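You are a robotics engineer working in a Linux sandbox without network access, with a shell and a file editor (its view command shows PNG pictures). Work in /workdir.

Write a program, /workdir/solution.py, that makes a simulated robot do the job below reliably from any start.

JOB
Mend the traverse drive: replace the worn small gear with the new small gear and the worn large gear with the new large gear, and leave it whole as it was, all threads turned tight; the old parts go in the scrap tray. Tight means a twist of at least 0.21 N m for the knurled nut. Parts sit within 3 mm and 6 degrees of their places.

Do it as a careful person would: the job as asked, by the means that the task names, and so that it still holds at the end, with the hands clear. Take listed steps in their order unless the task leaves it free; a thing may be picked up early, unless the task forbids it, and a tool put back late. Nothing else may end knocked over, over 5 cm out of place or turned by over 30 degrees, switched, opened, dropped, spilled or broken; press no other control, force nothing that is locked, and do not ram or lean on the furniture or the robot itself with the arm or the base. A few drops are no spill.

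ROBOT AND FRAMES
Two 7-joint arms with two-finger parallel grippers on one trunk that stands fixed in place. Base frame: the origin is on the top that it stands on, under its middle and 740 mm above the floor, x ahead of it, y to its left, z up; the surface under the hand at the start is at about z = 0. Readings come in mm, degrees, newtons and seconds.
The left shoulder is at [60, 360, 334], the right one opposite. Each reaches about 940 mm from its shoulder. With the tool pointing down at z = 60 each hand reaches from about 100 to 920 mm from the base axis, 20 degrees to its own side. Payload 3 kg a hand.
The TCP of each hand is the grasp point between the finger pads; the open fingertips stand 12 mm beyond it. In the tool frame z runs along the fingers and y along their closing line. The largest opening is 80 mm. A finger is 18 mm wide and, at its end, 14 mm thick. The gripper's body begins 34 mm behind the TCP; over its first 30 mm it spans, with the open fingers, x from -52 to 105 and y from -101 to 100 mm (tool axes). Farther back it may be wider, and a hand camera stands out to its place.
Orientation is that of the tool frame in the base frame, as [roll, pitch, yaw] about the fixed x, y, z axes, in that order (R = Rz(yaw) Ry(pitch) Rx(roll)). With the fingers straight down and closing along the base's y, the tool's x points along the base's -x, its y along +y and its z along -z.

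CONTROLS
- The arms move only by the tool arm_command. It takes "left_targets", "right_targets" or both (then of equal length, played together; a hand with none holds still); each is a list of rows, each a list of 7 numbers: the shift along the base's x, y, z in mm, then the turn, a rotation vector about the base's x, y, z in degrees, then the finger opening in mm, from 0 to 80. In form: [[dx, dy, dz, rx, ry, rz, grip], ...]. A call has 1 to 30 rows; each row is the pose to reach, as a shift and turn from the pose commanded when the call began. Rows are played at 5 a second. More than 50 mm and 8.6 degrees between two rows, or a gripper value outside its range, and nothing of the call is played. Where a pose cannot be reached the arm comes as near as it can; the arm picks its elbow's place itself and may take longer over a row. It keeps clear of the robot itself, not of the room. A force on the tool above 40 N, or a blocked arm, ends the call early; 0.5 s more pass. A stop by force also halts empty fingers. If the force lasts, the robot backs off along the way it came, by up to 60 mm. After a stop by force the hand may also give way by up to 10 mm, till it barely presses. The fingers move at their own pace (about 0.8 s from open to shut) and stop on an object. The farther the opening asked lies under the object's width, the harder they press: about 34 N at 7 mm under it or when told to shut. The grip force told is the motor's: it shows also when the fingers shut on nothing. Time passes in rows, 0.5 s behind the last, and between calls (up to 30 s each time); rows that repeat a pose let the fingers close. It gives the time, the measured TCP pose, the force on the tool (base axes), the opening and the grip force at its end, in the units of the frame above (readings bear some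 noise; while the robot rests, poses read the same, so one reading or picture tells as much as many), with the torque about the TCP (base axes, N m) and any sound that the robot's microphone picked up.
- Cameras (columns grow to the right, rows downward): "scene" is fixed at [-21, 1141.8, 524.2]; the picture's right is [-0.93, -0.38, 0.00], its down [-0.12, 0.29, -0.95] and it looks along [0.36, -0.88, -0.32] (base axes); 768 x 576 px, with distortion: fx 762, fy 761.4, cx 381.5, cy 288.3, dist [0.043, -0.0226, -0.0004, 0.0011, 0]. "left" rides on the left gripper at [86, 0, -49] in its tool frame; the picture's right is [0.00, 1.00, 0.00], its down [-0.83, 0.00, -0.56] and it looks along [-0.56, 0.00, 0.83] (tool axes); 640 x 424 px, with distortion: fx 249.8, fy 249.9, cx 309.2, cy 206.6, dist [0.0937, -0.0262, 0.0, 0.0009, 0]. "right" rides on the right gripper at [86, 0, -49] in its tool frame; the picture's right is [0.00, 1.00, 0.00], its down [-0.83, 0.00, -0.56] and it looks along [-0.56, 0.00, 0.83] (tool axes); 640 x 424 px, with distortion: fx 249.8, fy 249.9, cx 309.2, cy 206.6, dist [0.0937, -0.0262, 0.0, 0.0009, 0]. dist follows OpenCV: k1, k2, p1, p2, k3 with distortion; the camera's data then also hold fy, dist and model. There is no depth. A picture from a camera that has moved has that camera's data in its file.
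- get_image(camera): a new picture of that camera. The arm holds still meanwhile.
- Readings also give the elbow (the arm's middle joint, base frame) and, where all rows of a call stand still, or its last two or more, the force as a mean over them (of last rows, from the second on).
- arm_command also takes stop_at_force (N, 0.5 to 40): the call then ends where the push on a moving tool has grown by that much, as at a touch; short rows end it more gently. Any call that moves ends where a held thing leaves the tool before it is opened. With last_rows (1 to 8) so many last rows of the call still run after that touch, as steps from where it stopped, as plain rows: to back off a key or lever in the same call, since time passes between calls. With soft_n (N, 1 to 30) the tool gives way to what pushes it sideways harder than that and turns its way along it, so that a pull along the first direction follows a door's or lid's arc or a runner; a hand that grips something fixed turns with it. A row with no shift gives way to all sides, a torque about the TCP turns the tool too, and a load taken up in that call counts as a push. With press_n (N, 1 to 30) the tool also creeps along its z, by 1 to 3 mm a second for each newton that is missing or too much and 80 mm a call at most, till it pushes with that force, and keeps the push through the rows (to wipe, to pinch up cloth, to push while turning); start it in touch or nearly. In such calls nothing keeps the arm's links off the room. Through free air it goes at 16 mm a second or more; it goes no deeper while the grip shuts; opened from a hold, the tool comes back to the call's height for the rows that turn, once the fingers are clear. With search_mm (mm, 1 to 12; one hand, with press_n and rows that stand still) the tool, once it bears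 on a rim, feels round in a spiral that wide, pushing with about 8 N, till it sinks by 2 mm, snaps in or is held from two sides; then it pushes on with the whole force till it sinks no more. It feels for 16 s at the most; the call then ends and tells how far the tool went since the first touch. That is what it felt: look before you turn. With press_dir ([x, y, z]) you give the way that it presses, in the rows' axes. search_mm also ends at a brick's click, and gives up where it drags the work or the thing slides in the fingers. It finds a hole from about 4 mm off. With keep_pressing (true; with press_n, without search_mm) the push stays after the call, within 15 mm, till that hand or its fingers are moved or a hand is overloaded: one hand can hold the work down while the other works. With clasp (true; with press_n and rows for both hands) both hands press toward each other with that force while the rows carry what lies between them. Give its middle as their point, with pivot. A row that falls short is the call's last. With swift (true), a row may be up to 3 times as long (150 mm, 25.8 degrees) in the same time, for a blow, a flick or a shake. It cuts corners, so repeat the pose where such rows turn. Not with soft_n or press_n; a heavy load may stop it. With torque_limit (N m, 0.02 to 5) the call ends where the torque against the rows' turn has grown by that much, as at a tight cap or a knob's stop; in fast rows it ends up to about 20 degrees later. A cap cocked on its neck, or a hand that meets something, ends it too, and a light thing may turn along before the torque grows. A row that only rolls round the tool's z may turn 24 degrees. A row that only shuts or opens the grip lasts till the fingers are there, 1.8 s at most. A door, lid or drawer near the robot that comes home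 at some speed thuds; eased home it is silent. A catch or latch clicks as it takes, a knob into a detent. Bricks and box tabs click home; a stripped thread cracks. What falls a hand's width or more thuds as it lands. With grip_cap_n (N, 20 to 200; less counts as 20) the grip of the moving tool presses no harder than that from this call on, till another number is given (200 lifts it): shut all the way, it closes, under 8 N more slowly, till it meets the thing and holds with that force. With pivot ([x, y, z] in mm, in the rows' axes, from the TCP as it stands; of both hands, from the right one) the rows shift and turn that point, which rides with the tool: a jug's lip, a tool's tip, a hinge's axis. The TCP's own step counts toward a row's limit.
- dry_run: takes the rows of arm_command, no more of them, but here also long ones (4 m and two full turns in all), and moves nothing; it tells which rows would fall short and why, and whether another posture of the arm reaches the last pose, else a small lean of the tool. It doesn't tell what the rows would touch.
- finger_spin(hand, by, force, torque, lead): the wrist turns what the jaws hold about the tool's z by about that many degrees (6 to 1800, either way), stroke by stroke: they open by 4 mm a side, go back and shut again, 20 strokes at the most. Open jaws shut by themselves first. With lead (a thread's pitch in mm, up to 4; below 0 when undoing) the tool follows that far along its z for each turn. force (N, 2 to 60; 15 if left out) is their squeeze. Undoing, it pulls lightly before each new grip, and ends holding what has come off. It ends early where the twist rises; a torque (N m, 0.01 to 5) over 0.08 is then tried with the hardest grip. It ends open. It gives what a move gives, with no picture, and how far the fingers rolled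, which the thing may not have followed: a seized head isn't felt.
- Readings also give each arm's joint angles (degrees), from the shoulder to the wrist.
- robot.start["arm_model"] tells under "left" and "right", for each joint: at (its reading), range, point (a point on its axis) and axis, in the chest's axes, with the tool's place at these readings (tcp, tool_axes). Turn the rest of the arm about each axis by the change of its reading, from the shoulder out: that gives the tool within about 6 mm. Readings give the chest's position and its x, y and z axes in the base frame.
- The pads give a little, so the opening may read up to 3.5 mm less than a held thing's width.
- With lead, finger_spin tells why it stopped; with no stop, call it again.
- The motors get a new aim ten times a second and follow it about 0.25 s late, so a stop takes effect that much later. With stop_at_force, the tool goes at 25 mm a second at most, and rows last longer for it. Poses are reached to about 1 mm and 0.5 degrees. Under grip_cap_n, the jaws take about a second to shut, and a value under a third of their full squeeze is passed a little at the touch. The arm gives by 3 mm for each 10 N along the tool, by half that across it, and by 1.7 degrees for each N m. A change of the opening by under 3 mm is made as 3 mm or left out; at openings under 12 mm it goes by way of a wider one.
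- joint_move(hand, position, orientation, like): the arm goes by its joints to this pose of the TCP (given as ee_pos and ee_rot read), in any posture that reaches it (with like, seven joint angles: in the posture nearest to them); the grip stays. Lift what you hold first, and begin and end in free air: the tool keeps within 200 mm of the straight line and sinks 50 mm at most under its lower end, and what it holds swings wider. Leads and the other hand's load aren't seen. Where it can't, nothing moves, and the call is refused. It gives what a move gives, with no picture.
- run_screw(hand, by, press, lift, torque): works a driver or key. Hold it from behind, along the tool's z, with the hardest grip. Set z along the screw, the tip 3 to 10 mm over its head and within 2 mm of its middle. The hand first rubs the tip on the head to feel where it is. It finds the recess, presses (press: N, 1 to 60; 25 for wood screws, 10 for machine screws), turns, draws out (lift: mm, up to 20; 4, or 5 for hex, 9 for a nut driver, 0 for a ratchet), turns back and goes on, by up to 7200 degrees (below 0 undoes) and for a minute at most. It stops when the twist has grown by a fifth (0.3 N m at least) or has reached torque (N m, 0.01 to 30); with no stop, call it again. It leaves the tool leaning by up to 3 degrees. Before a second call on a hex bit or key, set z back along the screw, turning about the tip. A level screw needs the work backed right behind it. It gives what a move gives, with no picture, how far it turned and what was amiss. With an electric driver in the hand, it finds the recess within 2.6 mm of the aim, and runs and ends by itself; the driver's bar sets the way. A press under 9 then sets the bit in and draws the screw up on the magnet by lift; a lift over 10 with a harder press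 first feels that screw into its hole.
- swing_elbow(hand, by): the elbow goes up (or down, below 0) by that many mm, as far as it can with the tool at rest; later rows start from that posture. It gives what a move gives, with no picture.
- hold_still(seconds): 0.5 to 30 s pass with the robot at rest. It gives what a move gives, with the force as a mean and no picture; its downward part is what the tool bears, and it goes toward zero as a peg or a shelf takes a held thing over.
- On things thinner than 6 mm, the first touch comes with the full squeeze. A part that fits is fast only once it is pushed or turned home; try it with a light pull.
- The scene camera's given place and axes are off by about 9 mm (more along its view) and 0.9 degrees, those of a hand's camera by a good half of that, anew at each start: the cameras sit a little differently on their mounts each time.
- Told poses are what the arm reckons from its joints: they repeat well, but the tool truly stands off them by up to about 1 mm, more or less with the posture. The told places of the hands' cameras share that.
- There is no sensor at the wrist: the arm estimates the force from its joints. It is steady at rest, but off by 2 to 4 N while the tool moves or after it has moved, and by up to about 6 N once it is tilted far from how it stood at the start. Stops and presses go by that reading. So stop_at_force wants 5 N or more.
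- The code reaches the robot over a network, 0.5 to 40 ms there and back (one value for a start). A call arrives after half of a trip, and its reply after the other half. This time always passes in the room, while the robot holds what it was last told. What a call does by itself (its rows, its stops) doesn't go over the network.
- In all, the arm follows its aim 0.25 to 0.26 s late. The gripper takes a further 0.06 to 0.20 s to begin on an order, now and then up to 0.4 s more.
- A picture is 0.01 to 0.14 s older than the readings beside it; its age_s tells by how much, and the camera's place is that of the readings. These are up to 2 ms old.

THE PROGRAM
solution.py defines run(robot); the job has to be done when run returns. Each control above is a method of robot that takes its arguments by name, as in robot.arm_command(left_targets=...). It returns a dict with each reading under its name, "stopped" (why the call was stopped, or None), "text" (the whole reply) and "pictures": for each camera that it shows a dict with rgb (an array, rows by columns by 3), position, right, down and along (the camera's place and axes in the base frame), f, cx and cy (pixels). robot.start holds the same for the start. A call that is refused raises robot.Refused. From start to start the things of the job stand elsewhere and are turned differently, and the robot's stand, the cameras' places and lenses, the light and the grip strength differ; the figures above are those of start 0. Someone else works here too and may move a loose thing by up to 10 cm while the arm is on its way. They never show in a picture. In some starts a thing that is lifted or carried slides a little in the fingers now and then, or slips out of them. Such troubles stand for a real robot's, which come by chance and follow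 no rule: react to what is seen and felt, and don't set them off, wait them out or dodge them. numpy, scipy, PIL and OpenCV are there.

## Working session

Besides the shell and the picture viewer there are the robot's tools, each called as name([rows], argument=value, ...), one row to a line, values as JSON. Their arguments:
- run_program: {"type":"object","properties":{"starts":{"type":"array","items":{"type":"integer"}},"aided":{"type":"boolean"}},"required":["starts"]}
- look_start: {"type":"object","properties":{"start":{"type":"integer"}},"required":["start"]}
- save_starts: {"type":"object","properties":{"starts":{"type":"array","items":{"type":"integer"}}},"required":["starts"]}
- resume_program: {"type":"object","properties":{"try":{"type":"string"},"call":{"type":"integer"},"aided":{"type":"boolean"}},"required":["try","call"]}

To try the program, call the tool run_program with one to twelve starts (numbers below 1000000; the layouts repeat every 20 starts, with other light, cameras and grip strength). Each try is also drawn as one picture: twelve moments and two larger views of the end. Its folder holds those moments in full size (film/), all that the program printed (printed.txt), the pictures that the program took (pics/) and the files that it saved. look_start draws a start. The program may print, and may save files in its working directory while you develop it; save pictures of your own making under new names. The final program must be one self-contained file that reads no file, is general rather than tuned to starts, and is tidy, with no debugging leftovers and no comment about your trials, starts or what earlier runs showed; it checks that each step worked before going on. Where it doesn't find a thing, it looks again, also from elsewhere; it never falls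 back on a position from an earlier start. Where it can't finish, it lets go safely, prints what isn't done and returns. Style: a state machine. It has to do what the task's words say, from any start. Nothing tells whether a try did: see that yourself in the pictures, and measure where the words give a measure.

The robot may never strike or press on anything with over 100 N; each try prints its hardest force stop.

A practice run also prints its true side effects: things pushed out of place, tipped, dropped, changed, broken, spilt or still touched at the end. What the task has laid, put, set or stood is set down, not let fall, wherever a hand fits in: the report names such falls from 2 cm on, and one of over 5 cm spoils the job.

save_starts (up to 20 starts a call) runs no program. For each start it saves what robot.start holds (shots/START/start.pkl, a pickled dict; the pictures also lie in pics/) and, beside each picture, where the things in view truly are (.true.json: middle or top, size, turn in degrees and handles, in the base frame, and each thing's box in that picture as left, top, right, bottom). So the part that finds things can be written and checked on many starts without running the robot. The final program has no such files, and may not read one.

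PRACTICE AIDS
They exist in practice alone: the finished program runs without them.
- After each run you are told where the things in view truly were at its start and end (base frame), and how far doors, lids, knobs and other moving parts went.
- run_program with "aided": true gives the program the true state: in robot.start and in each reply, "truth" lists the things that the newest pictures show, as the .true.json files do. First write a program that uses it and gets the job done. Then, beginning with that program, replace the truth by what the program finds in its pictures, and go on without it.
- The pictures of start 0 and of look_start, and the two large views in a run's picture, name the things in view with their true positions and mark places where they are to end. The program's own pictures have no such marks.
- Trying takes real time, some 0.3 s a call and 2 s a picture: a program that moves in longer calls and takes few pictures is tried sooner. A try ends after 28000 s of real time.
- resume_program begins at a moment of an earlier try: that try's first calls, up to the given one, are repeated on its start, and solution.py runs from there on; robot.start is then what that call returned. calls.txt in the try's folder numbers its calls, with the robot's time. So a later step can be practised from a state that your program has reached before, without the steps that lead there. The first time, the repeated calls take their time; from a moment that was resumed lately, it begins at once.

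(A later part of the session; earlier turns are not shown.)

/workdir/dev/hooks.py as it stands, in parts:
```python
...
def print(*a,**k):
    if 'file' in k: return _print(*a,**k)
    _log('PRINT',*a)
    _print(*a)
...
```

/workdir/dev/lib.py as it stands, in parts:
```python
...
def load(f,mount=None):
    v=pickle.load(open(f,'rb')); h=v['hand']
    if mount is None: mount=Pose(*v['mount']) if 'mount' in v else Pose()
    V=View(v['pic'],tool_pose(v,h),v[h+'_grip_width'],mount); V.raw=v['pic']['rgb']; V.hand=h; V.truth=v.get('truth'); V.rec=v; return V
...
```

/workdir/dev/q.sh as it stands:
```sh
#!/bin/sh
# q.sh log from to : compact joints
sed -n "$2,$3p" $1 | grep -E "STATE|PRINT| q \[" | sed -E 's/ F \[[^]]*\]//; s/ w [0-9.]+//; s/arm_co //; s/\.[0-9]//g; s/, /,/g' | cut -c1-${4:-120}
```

run_program(starts=[41,43,46,47,48,49,50,51,52,55,56,58], aided=true)

```text
start 41: the program ran to its end; ended at 1231 s after 627 calls; force stops 0; side effects: none; picture: runs/016_start41/film.png
truly, at the start (base frame, mm): brass pinion middle [220.0, 116.0, 30.0], turned -90.0 degrees; small gear middle [342.0, 283.0, 12.0], turned -32.0 degrees; large gear middle [126.0, 193.0, 12.0], turned 8.0 degrees; shaft bridge middle [220.0, 70.0, 57.0], turned -90.0 degrees; knurled nut middle [220.0, 164.0, 59.0], turned -90.0 degrees; knurled nut middle [220.0, -24.0, 59.0], turned -90.0 degrees; worn small gear middle [220.0, 82.0, 30.0], turned -90.0 degrees; worn large gear middle [220.0, 35.0, 30.0], turned -90.0 degrees; scrap tray top [270.0, -270.0, 4.0], turned -90.0 degrees; leaflet middle [547.0, 34.0, 133.0], turned -99.0 degrees; spares board middle [349.0, 370.0, 12.0], turned -68.0 degrees
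truly, at the end (base frame, mm): brass pinion middle [220.0, 116.0, 30.0], turned -90.0 degrees; small gear middle [220.0, 82.0, 30.0], turned -17.0 degrees; large gear middle [220.0, 36.0, 30.0], turned -23.0 degrees; shaft bridge middle [220.0, 71.0, 57.0], turned -90.0 degrees; knurled nut middle [220.0, 164.0, 60.0], turned -84.0 degrees; knurled nut middle [220.0, -24.0, 59.0], turned 132.0 degrees; worn small gear middle [323.0, -254.0, 16.0], turned -29.0 degrees; worn large gear middle [232.0, -238.0, 16.0], turned -104.0 degrees; scrap tray top [270.0, -270.0, 4.0], turned -90.0 degrees; dished disc middle [270.0, -997.0, 25.0], turned -90.0 degrees
Held up: the new large gear is held aslant and has to be taken anew.
The drive is mended.

start 43: the program ran to its end; ended at 636 s after 194 calls; force stops 0; side effects: none; picture: runs/016_start43/film.png
truly, at the start (base frame, mm): brass pinion middle [220.0, 66.0, 30.0], turned -90.0 degrees; small gear middle [125.0, 217.0, 12.0], turned -50.0 degrees; large gear middle [256.0, 260.0, 12.0], turned 73.0 degrees; shaft bridge middle [220.0, 20.0, 57.0], turned -90.0 degrees; knurled nut middle [220.0, 114.0, 59.0], turned -90.0 degrees; knurled nut middle [220.0, -74.0, 59.0], turned -90.0 degrees; worn small gear middle [220.0, 32.0, 30.0], turned -90.0 degrees; worn large gear middle [220.0, -15.0, 30.0], turned -90.0 degrees; scrap tray top [270.0, -320.0, 4.0], turned -90.0 degrees; leaflet middle [489.0, -79.0, 133.0], turned -87.0 degrees; spares board middle [384.0, 283.0, 12.0], turned -53.0 degrees
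truly, at the end (base frame, mm): brass pinion middle [220.0, 66.0, 30.0], turned -90.0 degrees; small gear middle [125.0, 217.0, 12.0], turned -50.0 degrees; large gear middle [256.0, 260.0, 12.0], turned 73.0 degrees; shaft bridge middle [220.0, 20.0, 57.0], turned -90.0 degrees; knurled nut middle [199.0, 200.0, 8.0], turned -31.0 degrees; knurled nut middle [239.0, -161.0, 8.0], turned -14.0 degrees; worn small gear middle [220.0, 32.0, 30.0], turned -90.0 degrees; worn large gear middle [220.0, -15.0, 30.0], turned -90.0 degrees; scrap tray top [270.0, -320.0, 4.0], turned -90.0 degrees
Held up: no hand reaches a place to put it.
Held up: no hand reaches a place to put it.
Held up: no hand reaches a place to put it.
Held up: no hand reaches a place to put it.
Held up: no hand reaches a place to put it.
Held up: no hand reaches a place to put it.
Held up: no hand reaches a place to put it.
Held up: no hand reaches a place to put it.
Held up: no hand reaches a place to put it.
Held up: no hand reaches a place to put it.
Held up: no hand reaches a place to put it.
Not done: the bridge is not taken off.
Not done: the worn small gear is not in the scrap tray.
Not done: the worn large gear is not in the scrap tray.
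Not done: the new small gear is not fitted.
Not done: the new large gear is not fitted.
Not done: the bridge is not fitted.
Not done: the nut at the pinion's end is not fitted.
Not done: the nut at the far end is not fitted.

start 46: the program ran to its end; ended at 1185 s after 480 calls; force stops 0; side effects: none; picture: runs/016_start46/film.png
truly, at the start (base frame, mm): brass pinion middle [320.0, 16.0, 30.0], turned -90.0 degrees; large gear middle [462.0, 76.0, 12.0], turned 171.0 degrees; shaft bridge middle [320.0, -30.0, 57.0], turned -90.0 degrees; knurled nut middle [320.0, 64.0, 59.0], turned -90.0 degrees; knurled nut middle [320.0, -124.0, 59.0], turned -90.0 degrees; worn small gear middle [320.0, -18.0, 30.0], turned -90.0 degrees; worn large gear middle [320.0, -64.0, 30.0], turned -90.0 degrees; scrap tray top [370.0, -370.0, 4.0], turned -90.0 degrees; leaflet middle [637.0, -76.0, 133.0], turned -93.0 degrees; scrap tray middle [370.0, -370.0, 18.0], turned -90.0 degrees; spares board middle [370.0, 250.0, 12.0], turned -90.0 degrees
truly, at the end (base frame, mm): brass pinion middle [320.0, 16.0, 30.0], turned -95.0 degrees; small gear middle [320.0, -18.0, 30.0], turned -138.0 degrees; large gear middle [320.0, -64.0, 30.0], turned -68.0 degrees; shaft bridge middle [321.0, -29.0, 57.0], turned -90.0 degrees; knurled nut middle [320.0, 64.0, 60.0], turned -57.0 degrees; knurled nut middle [320.0, -124.0, 59.0], turned -85.0 degrees; worn small gear middle [424.0, -353.0, 16.0], turned -46.0 degrees; worn large gear middle [397.0, -402.0, 16.0], turned -105.0 degrees; scrap tray top [370.0, -370.0, 4.0], turned -90.0 degrees
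Held up: the right arm fell short.
The drive is mended.

start 47: the program ran to its end; ended at 1307 s after 545 calls; force stops 0; side effects: none; picture: runs/016_start47/film.png
truly, at the start (base frame, mm): small gear middle [238.0, 268.0, 21.0], turned 166.0 degrees; large gear middle [369.0, 294.0, 23.0], turned 1.0 degrees; shaft bridge middle [320.0, 70.0, 57.0], turned -90.0 degrees; knurled nut middle [320.0, 164.0, 59.0], turned -90.0 degrees; knurled nut middle [320.0, -24.0, 59.0], turned -90.0 degrees; worn small gear middle [320.0, 82.0, 30.0], turned -90.0 degrees; worn large gear middle [320.0, 35.0, 30.0], turned -90.0 degrees; scrap tray top [370.0, -270.0, 4.0], turned -90.0 degrees; leaflet middle [603.0, 4.0, 133.0], turned -83.0 degrees; spares board middle [274.0, 315.0, 12.0], turned -124.0 degrees; scrap tray middle [370.0, -270.0, 18.0], turned -90.0 degrees
truly, at the end (base frame, mm): large gear middle [320.0, 36.0, 30.0], turned -32.0 degrees; shaft bridge middle [320.0, 70.0, 57.0], turned -90.0 degrees; knurled nut middle [320.0, 164.0, 60.0], turned 80.0 degrees; worn small gear middle [409.0, -239.0, 16.0], turned -90.0 degrees; worn large gear middle [410.0, -302.0, 16.0], turned -88.0 degrees; scrap tray top [370.0, -270.0, 4.0], turned -90.0 degrees
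Held up: the nut at the pinion's end slipped out of the fingers.
The drive is mended.

start 48: the program ran to its end; ended at 700 s after 1871 calls; force stops 0; side effects: none; picture: runs/016_start48/film.png
truly, at the start (base frame, mm): small gear middle [141.0, 177.0, 12.0], turned -33.0 degrees; large gear middle [266.0, 225.0, 24.0], turned 100.0 degrees; shaft bridge middle [220.0, -80.0, 57.0], turned -90.0 degrees; knurled nut middle [220.0, 14.0, 59.0], turned -90.0 degrees; knurled nut middle [220.0, -174.0, 59.0], turned -90.0 degrees; worn small gear middle [220.0, -68.0, 30.0], turned -90.0 degrees; worn large gear middle [220.0, -115.0, 30.0], turned -90.0 degrees; scrap tray top [270.0, -420.0, 4.0], turned -90.0 degrees; leaflet middle [515.0, -67.0, 133.0], turned -89.0 degrees; scrap tray middle [270.0, -420.0, 18.0], turned -90.0 degrees; spares board middle [277.0, 198.0, 12.0], turned -85.0 degrees
truly, at the end (base frame, mm): brass pinion middle [220.0, -34.0, 30.0], turned -90.0 degrees; small gear middle [141.0, 177.0, 12.0], turned -33.0 degrees; large gear middle [266.0, 225.0, 24.0], turned 100.0 degrees; shaft bridge middle [320.0, -160.0, 13.0], turned -90.0 degrees; knurled nut middle [320.0, 1.0, 8.0], turned -36.0 degrees; knurled nut middle [100.0, -161.0, 8.0], turned -136.0 degrees; worn small gear middle [121.0, -80.0, 12.0], turned 129.0 degrees; worn large gear middle [220.0, -115.0, 30.0], turned -89.0 degrees; scrap tray top [270.0, -420.0, 4.0], turned -90.0 degrees; scrap tray middle [270.0, -420.0, 18.0], turned -90.0 degrees
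Held up: no hand reaches a place to put it.
Held up: no hand reaches a place to put it.
Held up: no hand reaches a place to put it.
Held up: no hand reaches a place to put it.
Held up: no hand reaches a place to put it.
Held up: no hand reaches a place to put it.
Held up: no hand reaches a place to put it.
Held up: no hand reaches a place to put it.
Held up: no hand reaches a place to put it.
Held up: no hand reaches a place to put it.
Held up: no hand reaches a place to put it.
Not done: the worn small gear is not in the scrap tray.
Not done: the worn large gear is not in the scrap tray.
Not done: the new small gear is not fitted.
Not done: the new large gear is not fitted.
Not done: the bridge is not fitted.
Not done: the nut at the pinion's end is not fitted.
Not done: the nut at the far end is not fitted.

start 49: the program ran to its end; ended at 1410 s after 1121 calls; force stops 0; side effects: none; picture: runs/016_start49/film.png
truly, at the start (base frame, mm): brass pinion middle [320.0, 116.0, 30.0], turned -90.0 degrees; small gear middle [190.0, 388.0, 12.0], turned -120.0 degrees; large gear middle [405.0, 191.0, 12.0], turned 147.0 degrees; shaft bridge middle [320.0, 70.0, 57.0], turned -90.0 degrees; knurled nut middle [320.0, 164.0, 59.0], turned -90.0 degrees; knurled nut middle [320.0, -24.0, 59.0], turned -90.0 degrees; worn small gear middle [320.0, 82.0, 30.0], turned -90.0 degrees; worn large gear middle [320.0, 35.0, 30.0], turned -90.0 degrees; scrap tray top [370.0, -270.0, 4.0], turned -90.0 degrees; spares board middle [261.0, 322.0, 12.0], turned -84.0 degrees; leaflet middle [615.0, 83.0, 133.0], turned -78.0 degrees; scrap tray middle [370.0, -270.0, 18.0], turned -90.0 degrees
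truly, at the end (base frame, mm): brass pinion middle [320.0, 116.0, 30.0], turned -114.0 degrees; small gear middle [320.0, 82.0, 30.0], turned 14.0 degrees; large gear middle [320.0, 35.0, 30.0], turned -153.0 degrees; shaft bridge middle [320.0, 70.0, 57.0], turned -90.0 degrees; knurled nut middle [320.0, 164.0, 60.0], turned -18.0 degrees; knurled nut middle [320.0, -24.0, 59.0], turned 98.0 degrees; worn small gear middle [422.0, -253.0, 16.0], turned -30.0 degrees; worn large gear middle [396.0, -303.0, 16.0], turned -89.0 degrees; scrap tray top [370.0, -270.0, 4.0], turned -90.0 degrees
Held up: the left arm fell short.
Held up: the new small gear is held aslant and has to be taken anew.
The drive is mended.

start 50: the program ran to its end; ended at 1638 s after 4742 calls; force stops 0; side effects: none; picture: runs/016_start50/film.png
truly, at the start (base frame, mm): brass pinion middle [220.0, 66.0, 30.0], turned -90.0 degrees; small gear middle [350.0, 158.0, 12.0], turned -54.0 degrees; large gear middle [123.0, 46.0, 12.0], turned 45.0 degrees; shaft bridge middle [220.0, 20.0, 57.0], turned -90.0 degrees; knurled nut middle [220.0, 114.0, 59.0], turned -90.0 degrees; knurled nut middle [220.0, -74.0, 59.0], turned -90.0 degrees; worn small gear middle [220.0, 32.0, 30.0], turned -90.0 degrees; worn large gear middle [220.0, -15.0, 30.0], turned -90.0 degrees; scrap tray top [270.0, -320.0, 4.0], turned -90.0 degrees; leaflet middle [584.0, -24.0, 133.0], turned -86.0 degrees; scrap tray middle [270.0, -320.0, 18.0], turned -90.0 degrees; spares board middle [270.0, 300.0, 12.0], turned -90.0 degrees
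truly, at the end (base frame, mm): brass pinion middle [220.0, 66.0, 30.0], turned -93.0 degrees; small gear middle [220.0, 32.0, 30.0], turned -85.0 degrees; large gear middle [220.0, -14.0, 30.0], turned -25.0 degrees; shaft bridge middle [220.0, 20.0, 57.0], turned -90.0 degrees; knurled nut middle [220.0, 114.0, 60.0], turned -46.0 degrees; knurled nut middle [220.0, -74.0, 59.0], turned -125.0 degrees; worn small gear middle [215.0, -328.0, 16.0], turned -97.0 degrees; worn large gear middle [309.0, -288.0, 16.0], turned -5.0 degrees; scrap tray top [270.0, -320.0, 4.0], turned -90.0 degrees
Held up: no hand reaches the worn small gear.
Held up: no hand reaches the worn small gear.
Held up: no hand reaches the worn small gear.
Held up: no hand reaches the worn small gear.
Held up: no hand reaches the worn small gear.
Held up: no hand reaches the worn small gear.
Held up: no hand reaches the worn small gear.
Held up: no hand reaches the worn small gear.
Held up: no hand reaches the worn small gear.
Held up: no hand reaches the worn small gear.
Held up: no hand reaches the worn small gear.
Not done: the worn small gear is not in the scrap tray.

start 51: the program ran to its end; ended at 1322 s after 759 calls; force stops 0; side effects: none; picture: runs/016_start51/film.png
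truly, at the start (base frame, mm): brass pinion middle [270.0, 66.0, 30.0], turned -90.0 degrees; small gear middle [220.0, 345.0, 24.0], turned -114.0 degrees; large gear middle [421.0, 210.0, 12.0], turned 81.0 degrees; shaft bridge middle [270.0, 20.0, 57.0], turned -90.0 degrees; knurled nut middle [270.0, 114.0, 59.0], turned -90.0 degrees; knurled nut middle [270.0, -74.0, 59.0], turned -90.0 degrees; worn small gear middle [270.0, 32.0, 30.0], turned -90.0 degrees; worn large gear middle [270.0, -15.0, 30.0], turned -90.0 degrees; scrap tray top [320.0, -320.0, 4.0], turned -90.0 degrees; leaflet middle [597.0, -126.0, 133.0], turned -73.0 degrees
truly, at the end (base frame, mm): brass pinion middle [270.0, 66.0, 30.0], turned -96.0 degrees; small gear middle [270.0, 32.0, 30.0], turned -86.0 degrees; large gear middle [270.0, -15.0, 30.0], turned -8.0 degrees; shaft bridge middle [270.0, 20.0, 57.0], turned -90.0 degrees; knurled nut middle [270.0, 114.0, 60.0], turned -19.0 degrees; knurled nut middle [270.0, -74.0, 59.0], turned -108.0 degrees; worn small gear middle [280.0, -287.0, 16.0], turned -76.0 degrees; worn large gear middle [359.0, -287.0, 16.0], turned -59.0 degrees; scrap tray top [320.0, -320.0, 4.0], turned -90.0 degrees
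Held up: the new small gear is not in sight.
Held up: the new small gear is held aslant and has to be taken anew.
The drive is mended.

start 52: the program ran to its end; ended at 1243 s after 495 calls; force stops 0; side effects: none; picture: runs/016_start52/film.png
truly, at the start (base frame, mm): brass pinion middle [270.0, 116.0, 30.0], turned -90.0 degrees; small gear middle [355.0, 77.0, 12.0], turned 88.0 degrees; large gear middle [236.0, 302.0, 24.0], turned -77.0 degrees; shaft bridge middle [270.0, 70.0, 57.0], turned -90.0 degrees; knurled nut middle [270.0, 164.0, 59.0], turned -90.0 degrees; knurled nut middle [270.0, -24.0, 59.0], turned -90.0 degrees; worn small gear middle [270.0, 82.0, 30.0], turned -90.0 degrees; worn large gear middle [270.0, 35.0, 30.0], turned -90.0 degrees; leaflet middle [676.0, 165.0, 133.0], turned -89.0 degrees; spares board middle [321.0, 309.0, 12.0], turned -95.0 degrees
truly, at the end (base frame, mm): brass pinion middle [270.0, 116.0, 30.0], turned -93.0 degrees; small gear middle [270.0, 82.0, 30.0], turned -36.0 degrees; large gear middle [270.0, 36.0, 30.0], turned 175.0 degrees; shaft bridge middle [270.0, 71.0, 57.0], turned -90.0 degrees; knurled nut middle [270.0, 164.0, 60.0], turned -95.0 degrees; knurled nut middle [270.0, -24.0, 59.0], turned -112.0 degrees; worn small gear middle [371.0, -254.0, 16.0], turned -14.0 degrees; worn large gear middle [280.0, -238.0, 16.0], turned -55.0 degrees; scrap tray top [320.0, -270.0, 4.0], turned -90.0 degrees; dished disc middle [320.0, -997.0, 25.0], turned -90.0 degrees
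Held up: the bridge is no longer where it was.
The drive is mended.

start 55: the program ran to its end; ended at 1271 s after 488 calls; force stops 0; side effects: none; picture: runs/016_start55/film.png
truly, at the start (base frame, mm): brass pinion middle [270.0, 66.0, 30.0], turned -90.0 degrees; small gear middle [256.0, 316.0, 24.0], turned 121.0 degrees; large gear middle [178.0, 121.0, 12.0], turned 42.0 degrees; shaft bridge middle [270.0, 20.0, 57.0], turned -90.0 degrees; knurled nut middle [270.0, 114.0, 59.0], turned -90.0 degrees; knurled nut middle [270.0, -74.0, 59.0], turned -90.0 degrees; worn small gear middle [270.0, 32.0, 30.0], turned -90.0 degrees; worn large gear middle [270.0, -15.0, 30.0], turned -90.0 degrees; leaflet middle [662.0, 71.0, 133.0], turned -92.0 degrees; spares board middle [304.0, 287.0, 12.0], turned -69.0 degrees; scrap tray middle [320.0, -320.0, 18.0], turned -90.0 degrees
truly, at the end (base frame, mm): brass pinion middle [270.0, 66.0, 30.0], turned -73.0 degrees; small gear middle [270.0, 32.0, 30.0], turned -175.0 degrees; large gear middle [270.0, -14.0, 30.0], turned 157.0 degrees; shaft bridge middle [271.0, 20.0, 57.0], turned -90.0 degrees; knurled nut middle [270.0, 114.0, 60.0], turned 98.0 degrees; knurled nut middle [270.0, -74.0, 59.0], turned 29.0 degrees; worn small gear middle [281.0, -288.0, 16.0], turned -85.0 degrees; worn large gear middle [359.0, -288.0, 16.0], turned -58.0 degrees; scrap tray top [320.0, -320.0, 4.0], turned -90.0 degrees
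Held up: the new small gear is not in sight.
Held up: the nut at the far end slipped out of the fingers.
The drive is mended.

start 56: the program ran to its end; ended at 1265 s after 418 calls; force stops 1, the hardest at 40 N; side effects: none; picture: runs/016_start56/film.png
truly, at the start (base frame, mm): brass pinion middle [320.0, 116.0, 30.0], turned -90.0 degrees; small gear middle [460.0, 116.0, 12.0], turned -146.0 degrees; large gear middle [397.0, 454.0, 18.0], turned -105.0 degrees; shaft bridge middle [320.0, 70.0, 57.0], turned -90.0 degrees; knurled nut middle [320.0, 164.0, 59.0], turned -90.0 degrees; knurled nut middle [320.0, -24.0, 59.0], turned -90.0 degrees; worn small gear middle [320.0, 82.0, 30.0], turned -90.0 degrees; worn large gear middle [320.0, 35.0, 30.0], turned -90.0 degrees; scrap tray top [370.0, -270.0, 4.0], turned -90.0 degrees; spares board middle [405.0, 380.0, 12.0], turned -82.0 degrees; leaflet middle [667.0, 31.0, 133.0], turned -70.0 degrees; scrap tray middle [370.0, -270.0, 18.0], turned -90.0 degrees
truly, at the end (base frame, mm): brass pinion middle [320.0, 116.0, 30.0], turned -90.0 degrees; small gear middle [320.0, 82.0, 30.0], turned -55.0 degrees; large gear middle [320.0, 35.0, 30.0], turned -129.0 degrees; shaft bridge middle [320.0, 70.0, 57.0], turned -90.0 degrees; knurled nut middle [320.0, 164.0, 60.0], turned -126.0 degrees; knurled nut middle [320.0, -24.0, 59.0], turned 5.0 degrees; worn small gear middle [422.0, -255.0, 16.0], turned -20.0 degrees; worn large gear middle [396.0, -302.0, 16.0], turned -83.0 degrees; scrap tray top [370.0, -270.0, 4.0], turned -90.0 degrees
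The drive is mended.

start 58: the program ran to its end; ended at 1367 s after 633 calls; force stops 0; side effects: none; picture: runs/016_start58/film.png
truly, at the start (base frame, mm): small gear middle [421.0, 388.0, 24.0], turned -157.0 degrees; large gear middle [229.0, 299.0, 12.0], turned 72.0 degrees; shaft bridge middle [320.0, 70.0, 57.0], turned -90.0 degrees; knurled nut middle [320.0, 164.0, 59.0], turned -90.0 degrees; knurled nut middle [320.0, -24.0, 59.0], turned -90.0 degrees; worn small gear middle [320.0, 82.0, 30.0], turned -90.0 degrees; worn large gear middle [320.0, 35.0, 30.0], turned -90.0 degrees; scrap tray top [370.0, -270.0, 4.0], turned -90.0 degrees; leaflet middle [661.0, 40.0, 133.0], turned -69.0 degrees; spares board middle [396.0, 366.0, 12.0], turned -110.0 degrees; scrap tray middle [370.0, -270.0, 18.0], turned -90.0 degrees
truly, at the end (base frame, mm): small gear middle [320.0, 82.0, 30.0], turned 171.0 degrees; large gear middle [320.0, 36.0, 30.0], turned 140.0 degrees; shaft bridge middle [320.0, 71.0, 57.0], turned -90.0 degrees; knurled nut middle [320.0, 164.0, 60.0], turned -107.0 degrees; knurled nut middle [320.0, -24.0, 59.0], turned 86.0 degrees; worn small gear middle [423.0, -255.0, 16.0], turned -30.0 degrees; worn large gear middle [396.0, -302.0, 16.0], turned -82.0 degrees; scrap tray top [370.0, -270.0, 4.0], turned -90.0 degrees
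Held up: the new large gear is held aslant and has to be taken anew.
The drive is mended.
```

```bash
cd /workdir/runs; L=016_start43/log.txt; n=$(grep -n "STATE PULL_OFF" $L | head -1 | cut -d: -f1); sed -n "$n,+26p" $L | cut -c1-190; grep bench $L | tail -1; echo; L=016_start48/log.txt; n=$(grep -n "STATE SCRAP" $L | head -1 | cut -d: -f1); sed -n "$((n-6)),+12p" $L | cut -c1-260; grep -c "dry short" $L
```

```text
[575 c146] STATE PULL_OFF bridge
[576 c147]    arm_co r 1  (199.1,200.4,59.4 h89.8 t0.3) F [-1.0, 3.0, 1.2] w 36.0 q [-83, -32, 160, 119, 20, 30, -207]
[577 c148]    swing_ r 0 {'by': 200} (199.1,200.4,59.5 h89.8 t0.3) F [-1.0, 3.1, 1.3] w 36.0 q [-83, -32, 160, 119, 20, 30, -207] right hand out of reach, approached as far as the arm can: r
[581 c150]    arm_co r 16  (219.7,8.2,111.1 h-0.3 t0.2) F [-0.9, 4.5, -0.7] w 36.0 q [-51, -5, 120, 155, 12, 21, -122]
[581 c151]   view 27
[581 c151]   fit v27 19 (220.2,19.6,0.0 h-0.2 t0.0) -> (220.2,19.8,0.0 h-0.2 t0.0) d [-0.01, 0.13, 0.0] r [0.0, 0.0, -0.0] s 0.90
[582 c152]    arm_co r 2  (220.7,8.6,110.8 h-0.2 t0.2) F [-1.7, 4.8, -0.3] w 36.0 q [-51, -5, 120, 155, 13, 21, -122]
[583 c153]    arm_co r 2  (220.0,8.1,111.2 h-0.2 t0.3) F [-1.8, 5.6, -1.9] w 36.0 q [-51, -5, 120, 155, 13, 22, -122]
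[584 c154]    arm_co r 2  (219.9,8.1,111.2 h-0.2 t0.2) F [-1.2, 3.3, -1.0] w 36.0 q [-51, -5, 120, 155, 12, 21, -122]
[587 c155]    arm_co r 12 {'stop_at_force': 8} (220.6,8.7,65.8 h-0.1 t0.3) F [-0.3, 4.2, 0.6] w 36.0 q [-65, -16, 139, 152, 37, 18, -140]
[588 c156]    arm_co r 1  (220.6,8.6,65.8 h0.0 t0.3) F [-0.5, 4.5, 0.7] w 19.6 q [-65, -16, 139, 152, 37, 18, -140]
[589 c157]    arm_co r 2  (220.6,8.6,65.8 h0.0 t0.3) F [-0.3, 4.6, 0.7] w 19.6 q [-65, -16, 139, 152, 37, 18, -140]
[591 c158]    arm_co r 7  (220.4,8.2,99.7 h0.0 t0.3) F [-1.5, 4.2, -2.7] w 19.6 q [-54, -9, 125, 155, 21, 21, -129]
[591 c158] STATE PUT_ASIDE bridge
[591 c159]   view 28
[591 c159]   best v28 (-0.3,-11.5,21.8 h0.2 t0.3) d [0.01, 0.37, -0.05] r [0.0, -0.3, -0.0] s 0.88
[591 c159] PRINT Held up: no hand reaches a place to put it.
[591 c159] STATE RECOVER bridge
[593 c160]    hold_s r 0 {'seconds': 1.0} (220.5,8.2,99.6 h-0.1 t0.3) F [-1.5, 4.2, -2.7] w 19.6 q [-54, -9, 125, 155, 21, 21, -129]
[594 c161]    arm_co r 2  (220.1,8.2,100.0 h0.0 t0.3) F [-1.6, 3.0, -2.8] w 19.6 q [-54, -9, 125, 155, 21, 21, -128]
[594 c161] STATE PUT_ASIDE bridge
[594 c162]   view 29
[594 c162]   best v29 (-0.3,-11.5,21.8 h0.2 t0.3) d [0.26, 0.51, -0.24] r [0.0, -0.3, 0.0] s 0.86
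[594 c162] PRINT Held up: no hand reaches a place to put it.
[594 c162] STATE RECOVER bridge
[596 c163]    hold_s r 0 {'seconds': 1.0} (220.1,8.2,100.0 h-0.1 t0.3) F [-1.6, 3.0, -2.9] w 19.6 q [-54, -9, 125, 155, 21, 21, -128]
[596 c163] STATE PUT_ASIDE bridge
[79 c56]   bench (220.4,20.3,0.0 h-0.0 t0.0) (270.4,-321.2,0.0 h0.0 t0.0) (382.6,282.2,0.0 h36.7 t0.0) (394.9,-89.9,0.0 h3.0 t0.0) (128.3,218.4,7.1 h0.0 t0.5) (257.9,251.1,13.9 h0.0 t0.3) [([2.0, -2.4, 1.1], '(220.4,20.3,0.0 h-0.0 t0.0)'), ([0.2, -5.3, 2.0], '(220.2,19.6,0.0 h-0.2 t0.0)')]

[551 c167]   view 30
[551 c167]   fit v30 12 (220.1,-80.0,0.0 h0.1 t0.0) -> (220.1,-79.9,0.0 h0.1 t0.0) d [-0.0, 0.13, 0.0] r [0.0, 0.0, -0.0] s 0.90
[554 c168]    arm_co l 12 {'stop_at_force': 8} (219.6,-68.1,41.9 h104.9 t0.2) F [1.5, -0.3, 0.5] w 35.7 q [58, 21, 8, 143, -12, 15, 4] head pan, tilt: [-9.6, 68.3]
[556 c169]    arm_co l 1  (219.7,-68.1,42.1 h105.0 t0.2) F [1.6, -0.7, 1.3] w 18.1 q [58, 21, 9, 143, -12, 15, 4] head pan, tilt: [-9.6, 68.3]
[557 c170]    arm_co l 2  (219.7,-68.1,42.1 h105.0 t0.2) F [1.7, -1.0, 1.5] w 18.1 q [58, 21, 9, 143, -12, 15, 3] head pan, tilt: [-9.6, 68.3]
[559 c171]    arm_co l 9  (219.7,-67.6,87.3 h105.0 t0.2) F [1.7, -1.3, 0.3] w 17.9 q [55, 13, 12, 145, -8, 21, 0] head pan, tilt: [-9.6, 68.3]
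[559 c171] STATE SCRAP worn small gear
[559 c172]   view 31
[559 c172]   best v31 (-0.1,-0.0,24.1 h104.9 t0.2) d [-0.01, 0.06, 0.59] r [-0.0, 0.9, 0.0] s 0.87
[559 c173]   dry short left hand would fall short: row 3, 4, 5, 6 (row 3: the arm would meet the robot's body; short by 25.0 mm and 1.0 degrees; no clear posture reaches the last pose
[559 c174]   dry short left hand would fall short: row 4, 5, 6, 7 (row 4: the arm would meet the other arm; short by 16.0 mm and 0.0 degrees; no clear posture reaches the last pose fr
[559 c175]   dry short left hand would fall short: row 3, 4, 5, 6, 7 (row 3: the arm would meet the robot's body; short by 36.0 mm and 0.0 degrees; no clear posture reaches the last p
[559 c176]   dry short left hand would fall short: row 5, 6, 7, 8 (row 5: the arm would meet the other arm; short by 21.0 mm and 0.0 degrees; no clear posture reaches the last pose fr
1651
```

```bash
cd /workdir/runs; for s in 41 46 47 49 50 51 52 55 56 58; do echo $s $(grep -A60 "STATE TIGHTEN" 016_start$s/log.txt | grep -E "finger|best" | sed -E 's/.*fingers rolled: ([0-9-]+).* stopped: the twist.*/T\1/; s/.*fingers rolled: ([0-9-]+).*/R\1/; s/.*best.* d \[[^,]*,[^,]*, ([0-9.-]+)\].* s (.*)/[\1]/' | tr '\n' ' ' | cut -c1-330); done
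```

```text
41 [6.74] R1080 [0.72] R967 [-0.26] T1 [0.11] T2 [-0.37] [0.18] [0.24] [7.18] R1080 [-1.76] T900 [-2.67] T22 [0.06]
46 [7.34] R1080 [-1.23] T918 [0.71] T0 [0.84] [0.17] [0.3] [7.51] R1080 [-0.44] T923 [0.62] T30 [0.91]
47 [6.76] R1080 [1.04] T933 [1.18] T21 [0.17] [-0.18] [0.28] [0.42] [0.4] [6.78] R1080 [1.61] T892 [2.33] T1 [0.61]
49 [7.01] R1080 [0.3] T910 [1.41] T21 [0.52] [-0.39] [0.11] [0.1] [0.11] [6.33] R1080 [1.08] R927 [0.05] T1 [-1.23] T11 [-0.33]
50 [7.19] R1080 [0.36] T931 [0.79] T23 [0.45] [0.13] [0.44] [6.47] R1080 [-0.06] T922 [-1.53] T29 [-0.04]
51 [6.65] R1080 [1.5] T911 [0.52] T2 [0.33] [0.67] [0.95] [6.51] R1080 [0.98] T923 [-0.66] T255 [-2.34]
52 [6.71] R1080 [-1.18] T885 [0.43] T231 [-1.67] [0.11] [0.44] [0.71] [7.0] R1080 [0.16] T921 [-0.87] T22 [-0.32]
55 [6.96] R1080 [0.02] T916 [1.27] T384 [0.08] [-0.18] [1014 c406] PRINT Held up: the nut at the far end slipped out of the fingers. [6.76] R1080 [0.42] T928 [0.83] T285 [-1.7]
56 [6.67] R1080 [0.04] T933 [1.09] T312 [0.62] [-0.1] [0.3] [0.36] [6.52] R1080 [0.17] T892 [1.63] T585 [-1.94]
58 [6.98] R1080 [0.13] T893 [0.26] T92 [0.74] [0.05] [0.4] [0.09] [6.34] R1080 [0.67] R927 [1.06] T17 [-0.29] R731 [0.97] T22 [0.25] T205 [0.32]
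```

```bash
cd /workdir; cat > dev/nutyaw.py <<'E'
# nutyaw.py RUN... : true yaw and height of the nut under the hand, per finger_spin
import sys,pickle,re,numpy as np
for d in sys.argv[1:]:
    out=d[-2:]; st=''; pend=''
    for l in open(f'/workdir/runs/{d}/log.txt'):
        if 'STATE' in l:
            st=l.split()[3]
            if st=='TIGHTEN': out+='\n   '
        if st!='TIGHTEN': continue
        m=re.search(r'fingers rolled: ([-0-9.]+) strokes: (\d+)(.*)',l)
        if m: out+=f" <{m[1][:-2]}/{m[2]}{'T' if 'twist' in m[3] else m[3][:50]}>"+(' SOUND '+l[l.index('sound'):][:40] if 'sound' in l else '')
        m=re.search(r' view (\d+)',l)
        if m:
            r=pickle.load(open(f'/workdir/runs/{d}/v{int(m[1]):03d}.pkl','rb')); p=r[r['hand']+'_ee_pos']
            t=[t for t in r['truth'] if t['name']=='knurled nut' and 'centre' in t and np.hypot(t['centre'][0]-p[0],t['centre'][1]-p[1])<10]
            out+=f" y{t[0]['yaw']:.0f},z{t[0]['foot_top_z'][0]:.0f}" if t else ' ?'
    print(out)
E
python dev/nutyaw.py 016_start41 016_start51 016_start55 016_start56 016_start58; grep -i -E "sound|crack" runs/016_*/log.txt | cut -c1-60,200-400 | head; grep finger runs/016_start58/log.txt | tail -5 | cut -c1-30,100-400
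```

```text
41
    y101,z58 <1080/7> y110,z55 <967/7> y-83,z52 <1/2T> y-83,z52 <2/2T> y-84,z52
    y-36,z58 <1080/7> y-35,z55 <900/8T> y132,z51 <22/2T> y132,z51
51
    y166,z58 <1080/7> y167,z55 <911/7T> y-17,z52 <2/2T> y-19,z52
    y89,z58 <1080/7> y94,z55 <923/7T> y-103,z51 <255/5T> y-108,z51
55
    y-79,z58 <1080/7> y-79,z55 <916/7T> y101,z52 <384/4T> y98,z52
    y-138,z58 <1080/7> y-129,z55 <928/7T> y30,z51 <285/5T> y29,z51
56
    y55,z58 <1080/7> y64,z55 <933/7T> y-126,z52 <312/7T> y-126,z52
    y-158,z58 <1080/7> y-156,z55 <892/8T> y8,z51 <585/8T> y5,z51
58
    y76,z58 <1080/7> y73,z55 <893/7T> y-105,z52 <92/3T> y-107,z52
    y-79,z58 <1080/7> y-73,z55 <927/7> y91,z51 <17/2T> y90,z51 <731/7> y86,z51 <22/2T> y86,z51 <205/5T> y86,z51
[1195 c601]    finger l 0 {'byh-48.4 t0.6) F [2.8, -1.0, -1.2] w 43.7 q [-75, -25, 138, 141, 42, 24, -202] fingers rolled: 927.0 strokes: 7
[1214 c604]    finger l 0 {'byh123.8 t0.1) F [1.4, -1.2, -0.4] w 45.3 q [-52, -44, 115, 137, 68, 42, -45] fingers rolled: 17.0 strokes: 2 stopped: the twist at the wrist rose to the torque asked for
[1277 c609]    finger l 0 {'byh-62.4 t0.5) F [1.6, 0.3, -1.4] w 45.9 q [-87, -21, 148, 141, 32, 21, -209] fingers rolled: 731.0 strokes: 7
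[1299 c614]    finger l 0 {'byh119.4 t0.4) F [1.9, 2.5, -1.0] w 45.6 q [-57, -38, 120, 138, 61, 37, -46] fingers rolled: 22.0 strokes: 2 stopped: the twist at the wrist rose to the torque asked for
[1341 c619]    finger l 0 {'byh117.0 t0.2) F [1.3, -1.2, -1.2] w 45.9 q [-56, -40, 119, 138, 63, 38, -50] fingers rolled: 205.0 strokes: 5 stopped: the twist at the wrist rose to the torque asked for
```

```bash
cd /workdir/runs; L=016_start43/log.txt; n=$(grep -n "STATE UNSCREW" $L | head -1 | cut -d: -f1); m=$(grep -n "STATE PULL_OFF" $L | head -1 | cut -d: -f1); ../dev/q.sh $L $n $m 110 | sed -E "s/\{[^}]*\}//" | awk 'NR==1||$0!~/ [lr] [12] /' | cut -c1-95; grep -c "dry short" $L
```

```text
[79 c56] STATE UNSCREW nut at the far end
[88 c59]    l 4  (219,-74,110 h0 t0) q [30,13,36,144,-17,26,-97]
[94 c64]    l 12  (220,-74,65 h0 t0) q [36,20,29,142,-28,21,-89]
[166 c68]    finger l 0  (220,-73,70 h250 t0) q [106,20,-31,1
[173 c70]    l 30  (220,-74,70 h29 t0) q [63,16,5,143,-4,19,-77]
[174 c71]    l 5  (220,-74,70 h0 t0) q [56,17,11,143,-10,19,-102]
[245 c74]    finger l 0  (220,-73,73 h250 t0) q [107,20,-33,1
[252 c76]    l 30  (220,-73,73 h29 t0) q [64,16,4,144,-3,19,-78]
[253 c77]    l 5  (220,-73,73 h0 t0) q [60,16,7,144,-7,19,-104]
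[265 c80]    finger l 0  (220,-74,78 h250 t0) q [109,19,-35,1
[269 c83]    l 6  (220,-73,104 h250 t0) q [122,18,-48,143,29,28,118]
[269 c83] STATE PUT_ASIDE nut at the far end
[277 c86]    l 30  (234,-136,70 h28 t0) q [72,23,-2,131,2,25,-82]
[280 c87]    l 15  (239,-160,50 h-59 t0) q [55,30,14,125,-15,26,-158]
[286 c92]    l 10  (239,-160,14 h-59 t0) q [58,34,10,124,-16,21,-157] stopped in row 10 (l
[291 c96]    l 9  (240,-160,60 h-60 t0) q [55,28,14,126,-15,26,-158]
[291 c97] STATE UNSCREW nut at the pinion's end
[298 c99]    l 30  (379,298,292 h136 t0) q [9,-38,1,160,1,57,-33]
[299 c100]    l 7  (409,399,335 h179 t0) q [-7,-35,0,151,0,63,-6]
[302 c101]    l 12  (229,700,334 h199 t0) q [-31,-34,-29,147,-17,64,-28]
[303 c102]    swing_ l 0  (229,699,334 h199 t0) q [-37,-32,-23,147,-13,63,-31] left hand out of
[306 c103]    r 11  (409,-399,334 h180 t0) q [-32,-38,23,151,15,65,-20]
[311 c106]    r 18  (220,113,110 h230 t0) q [-50,-27,125,135,39,35,-7]
[316 c110]    r 12  (220,114,66 h231 t0) q [-57,-33,133,133,48,32,-13]
[388 c114]    finger r 0  (219,113,69 h58 t0) q [-75,-24,150,
[394 c116]    r 26  (220,113,69 h231 t0) q [-47,-40,123,132,58,39,-19]
[460 c119]    finger r 0  (220,114,72 h62 t0) q [-75,-24,150,
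[466 c121]    r 27  (220,114,72 h231 t0) q [-46,-40,122,132,58,40,-19]
[534 c124]    finger r 0  (220,114,72 h61 t0) q [-73,-24,148,
[540 c126]    r 27  (220,114,73 h231 t0) q [-46,-40,122,132,58,39,-19]
[557 c129]    finger r 0  (220,114,78 h71 t0) q [-85,-21,159,
[561 c132]    r 6  (221,114,104 h71 t0) q [-80,-17,153,136,17,28,-192]
[561 c132] STATE PUT_ASIDE nut at the pinion's end
[563 c134]    swing_ r 0  (221,114,103 h71 t0) q [-80,-18,153,136,17,28,-192] right hand out of
[565 c136]    r 6  (199,199,49 h90 t0) q [-85,-33,162,119,20,29,-208]
[570 c141]    r 10  (199,200,14 h89 t0) q [-86,-38,163,117,22,26,-208] stopped in row 10 (
[575 c145]    r 9  (199,200,59 h89 t0) q [-83,-32,160,119,20,30,-207]
[575 c146] STATE PULL_OFF bridge
0
```

```bash
cd /workdir/runs; grep -h -o "head pan.*" 016_start4*/log.txt | head -2; grep -l "head pan" 016_*/log.txt; python - <<'E'
import pickle
for s in (41,48):
    r=pickle.load(open(f'/workdir/runs/016_start{s}/v010.pkl','rb')); print(s,[k for k in r if k not in('pic','truth')])
d=pickle.load(open('/workdir/shots/0/start.pkl','rb')); print(d.keys()); print(d['arm_model']['right'])
E
```

```text
head pan, tilt: [-9.6, 68.3]
head pan, tilt: [-9.6, 68.3]
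016_start48/log.txt
41 ['stopped', 'text', 'time_s', 'left_ee_pos', 'left_ee_rot', 'left_wrist_force', 'left_mean force', 'left_moment', 'left_grip_width', 'left_gripper_force', 'left_joint angles', 'left_elbow', 'right_ee_pos', 'right_ee_rot', 'right_wrist_force', 'right_mean force', 'right_moment', 'right_grip_width', 'right_gripper_force', 'right_joint angles', 'right_elbow', 'chest position', 'chest axes', 'hand', 'mount', 'state', 'hold', 'part']
48 ['stopped', 'text', 'time_s', 'left_ee_pos', 'left_ee_rot', 'left_wrist_force', 'left_mean force', 'left_moment', 'left_grip_width', 'left_gripper_force', 'left_joint angles', 'left_elbow', 'right_ee_pos', 'right_ee_rot', 'right_wrist_force', 'right_mean force', 'right_moment', 'right_grip_width', 'right_gripper_force', 'right_joint angles', 'right_elbow', 'chest position', 'chest axes', 'head pan, tilt', 'hand', 'mount', 'state', 'hold', 'part']
dict_keys(['stopped', 'text', 'time_s', 'left_ee_pos', 'left_ee_rot', 'left_wrist_force', 'left_moment', 'left_grip_width', 'left_gripper_force', 'left_joint angles', 'left_elbow', 'right_ee_pos', 'right_ee_rot', 'right_wrist_force', 'right_moment', 'right_grip_width', 'right_gripper_force', 'right_joint angles', 'right_elbow', 'chest position', 'chest axes', 'pictures', 'arm_model'])
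{'at': [22.56, 19.27, 4.88, 98.93, -1.83, 61.87, 28.0], 'range': [[-164.0, 164.0], [-99.0, 99.0], [-164.0, 164.0], [6.0, 174.0], [-164.0, 164.0], [-33.0, 179.0], [-209.0, 119.0]], 'point': [[60.0, -360.0, 0.0], [60.0, -360.0, 0.0], [156.3, -320.0, 298.3], [225.3, -283.7, 271.2], [559.8, -108.7, 163.0], [559.8, -108.7, 163.0], [637.5, -67.3, 56.0]], 'axis': [[0.0, 0.0, 1.0], [-0.3837, 0.9235, 0.0], [0.3047, 0.1266, 0.944], [-0.4564, 0.8893, 0.0281], [0.7786, 0.4144, -0.4712], [-0.4699, 0.8827, -0.0001], [0.0003, 0.0001, -1.0]], 'slides': [False, False, False, False, False, False, False], 'tcp': [637.5, -67.3, -44.0], 'tool_axes': [[-1.0, -0.0005, -0.0003], [-0.0005, 1.0, 0.0001], [0.0003, 0.0001, -1.0]]}
```

```bash
cd /workdir; python - <<'E'
import pickle,numpy as np
for s in range(20):
    d=pickle.load(open(f'/workdir/shots/{s}/start.pkl','rb')); a=d['arm_model']
    print(s,d['chest position'],a['left']['point'][0],a['right']['point'][0],list(d['pictures']),d.get('head pan, tilt'),np.round(d['pictures'][list(d['pictures'])[0]]['position']))
E
grep "dry short" runs/016_start48/log.txt | sed -E 's/.*\(row [0-9]+: ([^;]*);.*/\1/' | sort | uniq -c; for s in 41 49 50 51 58; do echo $s; grep "dry short" runs/016_start$s/log.txt | sed -E 's/.*short (left|right).*\(row [0-9]+: ([^;]*);.*/\1 \2/' | cut -c1-70 | sort | uniq -c | sort -rn | head -4; done
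```

```text
0 [0.1, -0.0, 333.8] [60.0, 360.0, 0.0] [60.0, -360.0, 0.0] ['scene', 'right', 'left'] None [ -21. 1142.  524.]
1 [0.0, -0.0, 334.1] [60.0, 360.0, 0.0] [60.0, -360.0, 0.0] ['scene', 'right', 'left'] None [-514. -482.  479.]
2 [0.1, -0.0, 334.0] [60.0, 360.0, 0.0] [60.0, -360.0, 0.0] ['scene', 'right', 'left'] None [  20.  -35. 1001.]
3 [-0.0, 0.0, 334.1] [60.0, 360.0, 0.0] [60.0, -360.0, 0.0] ['scene', 'right', 'left'] [-0.5, 69.7] [-101.   -0.  874.]
4 [0.1, 0.1, 334.0] [60.0, 360.0, 0.0] [60.0, -360.0, 0.0] ['scene', 'right', 'left'] None [  90. -820.  410.]
5 [-0.1, 0.1, 333.9] [60.0, 360.0, 0.0] [60.0, -360.0, 0.0] ['scene', 'right', 'left'] None [-413.  439.  520.]
6 [-0.1, -0.1, 334.0] [60.0, 360.0, 0.0] [60.0, -360.0, 0.0] ['scene', 'right', 'left'] None [183. 748. 415.]
7 [-0.1, 0.0, 334.1] [60.0, 360.0, 0.0] [60.0, -360.0, 0.0] ['scene', 'right', 'left'] None [ -22.  135. 1056.]
8 [-0.1, -0.1, 334.0] [60.0, 360.0, 0.0] [60.0, -360.0, 0.0] ['scene', 'right', 'left'] None [  19. -139. 1027.]
9 [0.1, 0.0, 334.2] [60.0, 360.0, 0.0] [60.0, -360.0, 0.0] ['scene', 'right', 'left'] None [  30. -659.  610.]
10 [0.1, 0.1, 334.0] [60.0, 360.0, 0.0] [60.0, -360.0, 0.0] ['scene', 'right', 'left'] None [ -23. -238. 1048.]
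11 [0.1, -0.1, 334.1] [60.0, 360.0, 0.0] [60.0, -360.0, 0.0] ['scene', 'right', 'left'] None [  345. -1179.   555.]
12 [0.2, -0.1, 333.9] [60.0, 360.0, 0.0] [60.0, -360.0, 0.0] ['scene', 'right', 'left'] None [  -3.  125. 1058.]
13 [0.0, 0.2, 334.1] [60.0, 360.0, 0.0] [60.0, -360.0, 0.0] ['scene', 'right', 'left'] None [-307.  428.  419.]
14 [-0.1, 0.1, 334.2] [60.0, 360.0, 0.0] [60.0, -360.0, 0.0] ['scene', 'right', 'left'] None [ 58. 694. 459.]
15 [-0.1, -0.1, 333.7] [60.0, 360.0, 0.0] [60.0, -360.0, 0.0] ['scene', 'right', 'left'] None [185. 812. 457.]
16 [-0.1, -0.0, 334.0] [60.0, 360.0, 0.0] [60.0, -360.0, 0.0] ['scene', 'right', 'left'] None [ 266. -756.  534.]
17 [0.2, 0.2, 334.0] [60.0, 360.0, 0.0] [60.0, -360.0, 0.0] ['scene', 'right', 'left'] None [ -57. -942.  401.]
18 [-0.0, 0.0, 333.9] [60.0, 360.0, 0.0] [60.0, -360.0, 0.0] ['scene', 'right', 'left'] None [ 304. -781.  499.]
19 [0.0, -0.2, 334.1] [60.0, 360.0, 0.0] [60.0, -360.0, 0.0] ['scene', 'right', 'left'] None [140. 827. 363.]
   1144 the arm would meet the other arm
    507 the arm would meet the robot's body
41
     99 right the arm would meet the other arm
     59 right the arm would meet the robot's body
     14 left the arm would meet the other arm
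      4 right joint 4 at its end (1 is at the shoulder)
49
    332 right the arm would meet the other arm
     86 right the arm is stretched
     77 left the arm would meet the robot's body
     40 right the arm would meet the robot's body
50
   2144 left the arm would meet the other arm
   1295 right the arm would meet the robot's body
    310 left the arm would meet the robot's body
    295 right joint 4 at its end (1 is at the shoulder)
51
    134 right the arm would meet the other arm
     48 right the arm would meet the robot's body
     34 right joint 5, 6 at its end (1 is at the shoulder)
     16 left the arm would meet the robot's body
58
    113 right the arm would meet the other arm
     44 right the arm would meet the robot's body
      1 right joint 7 at its end (1 is at the shoulder)
```

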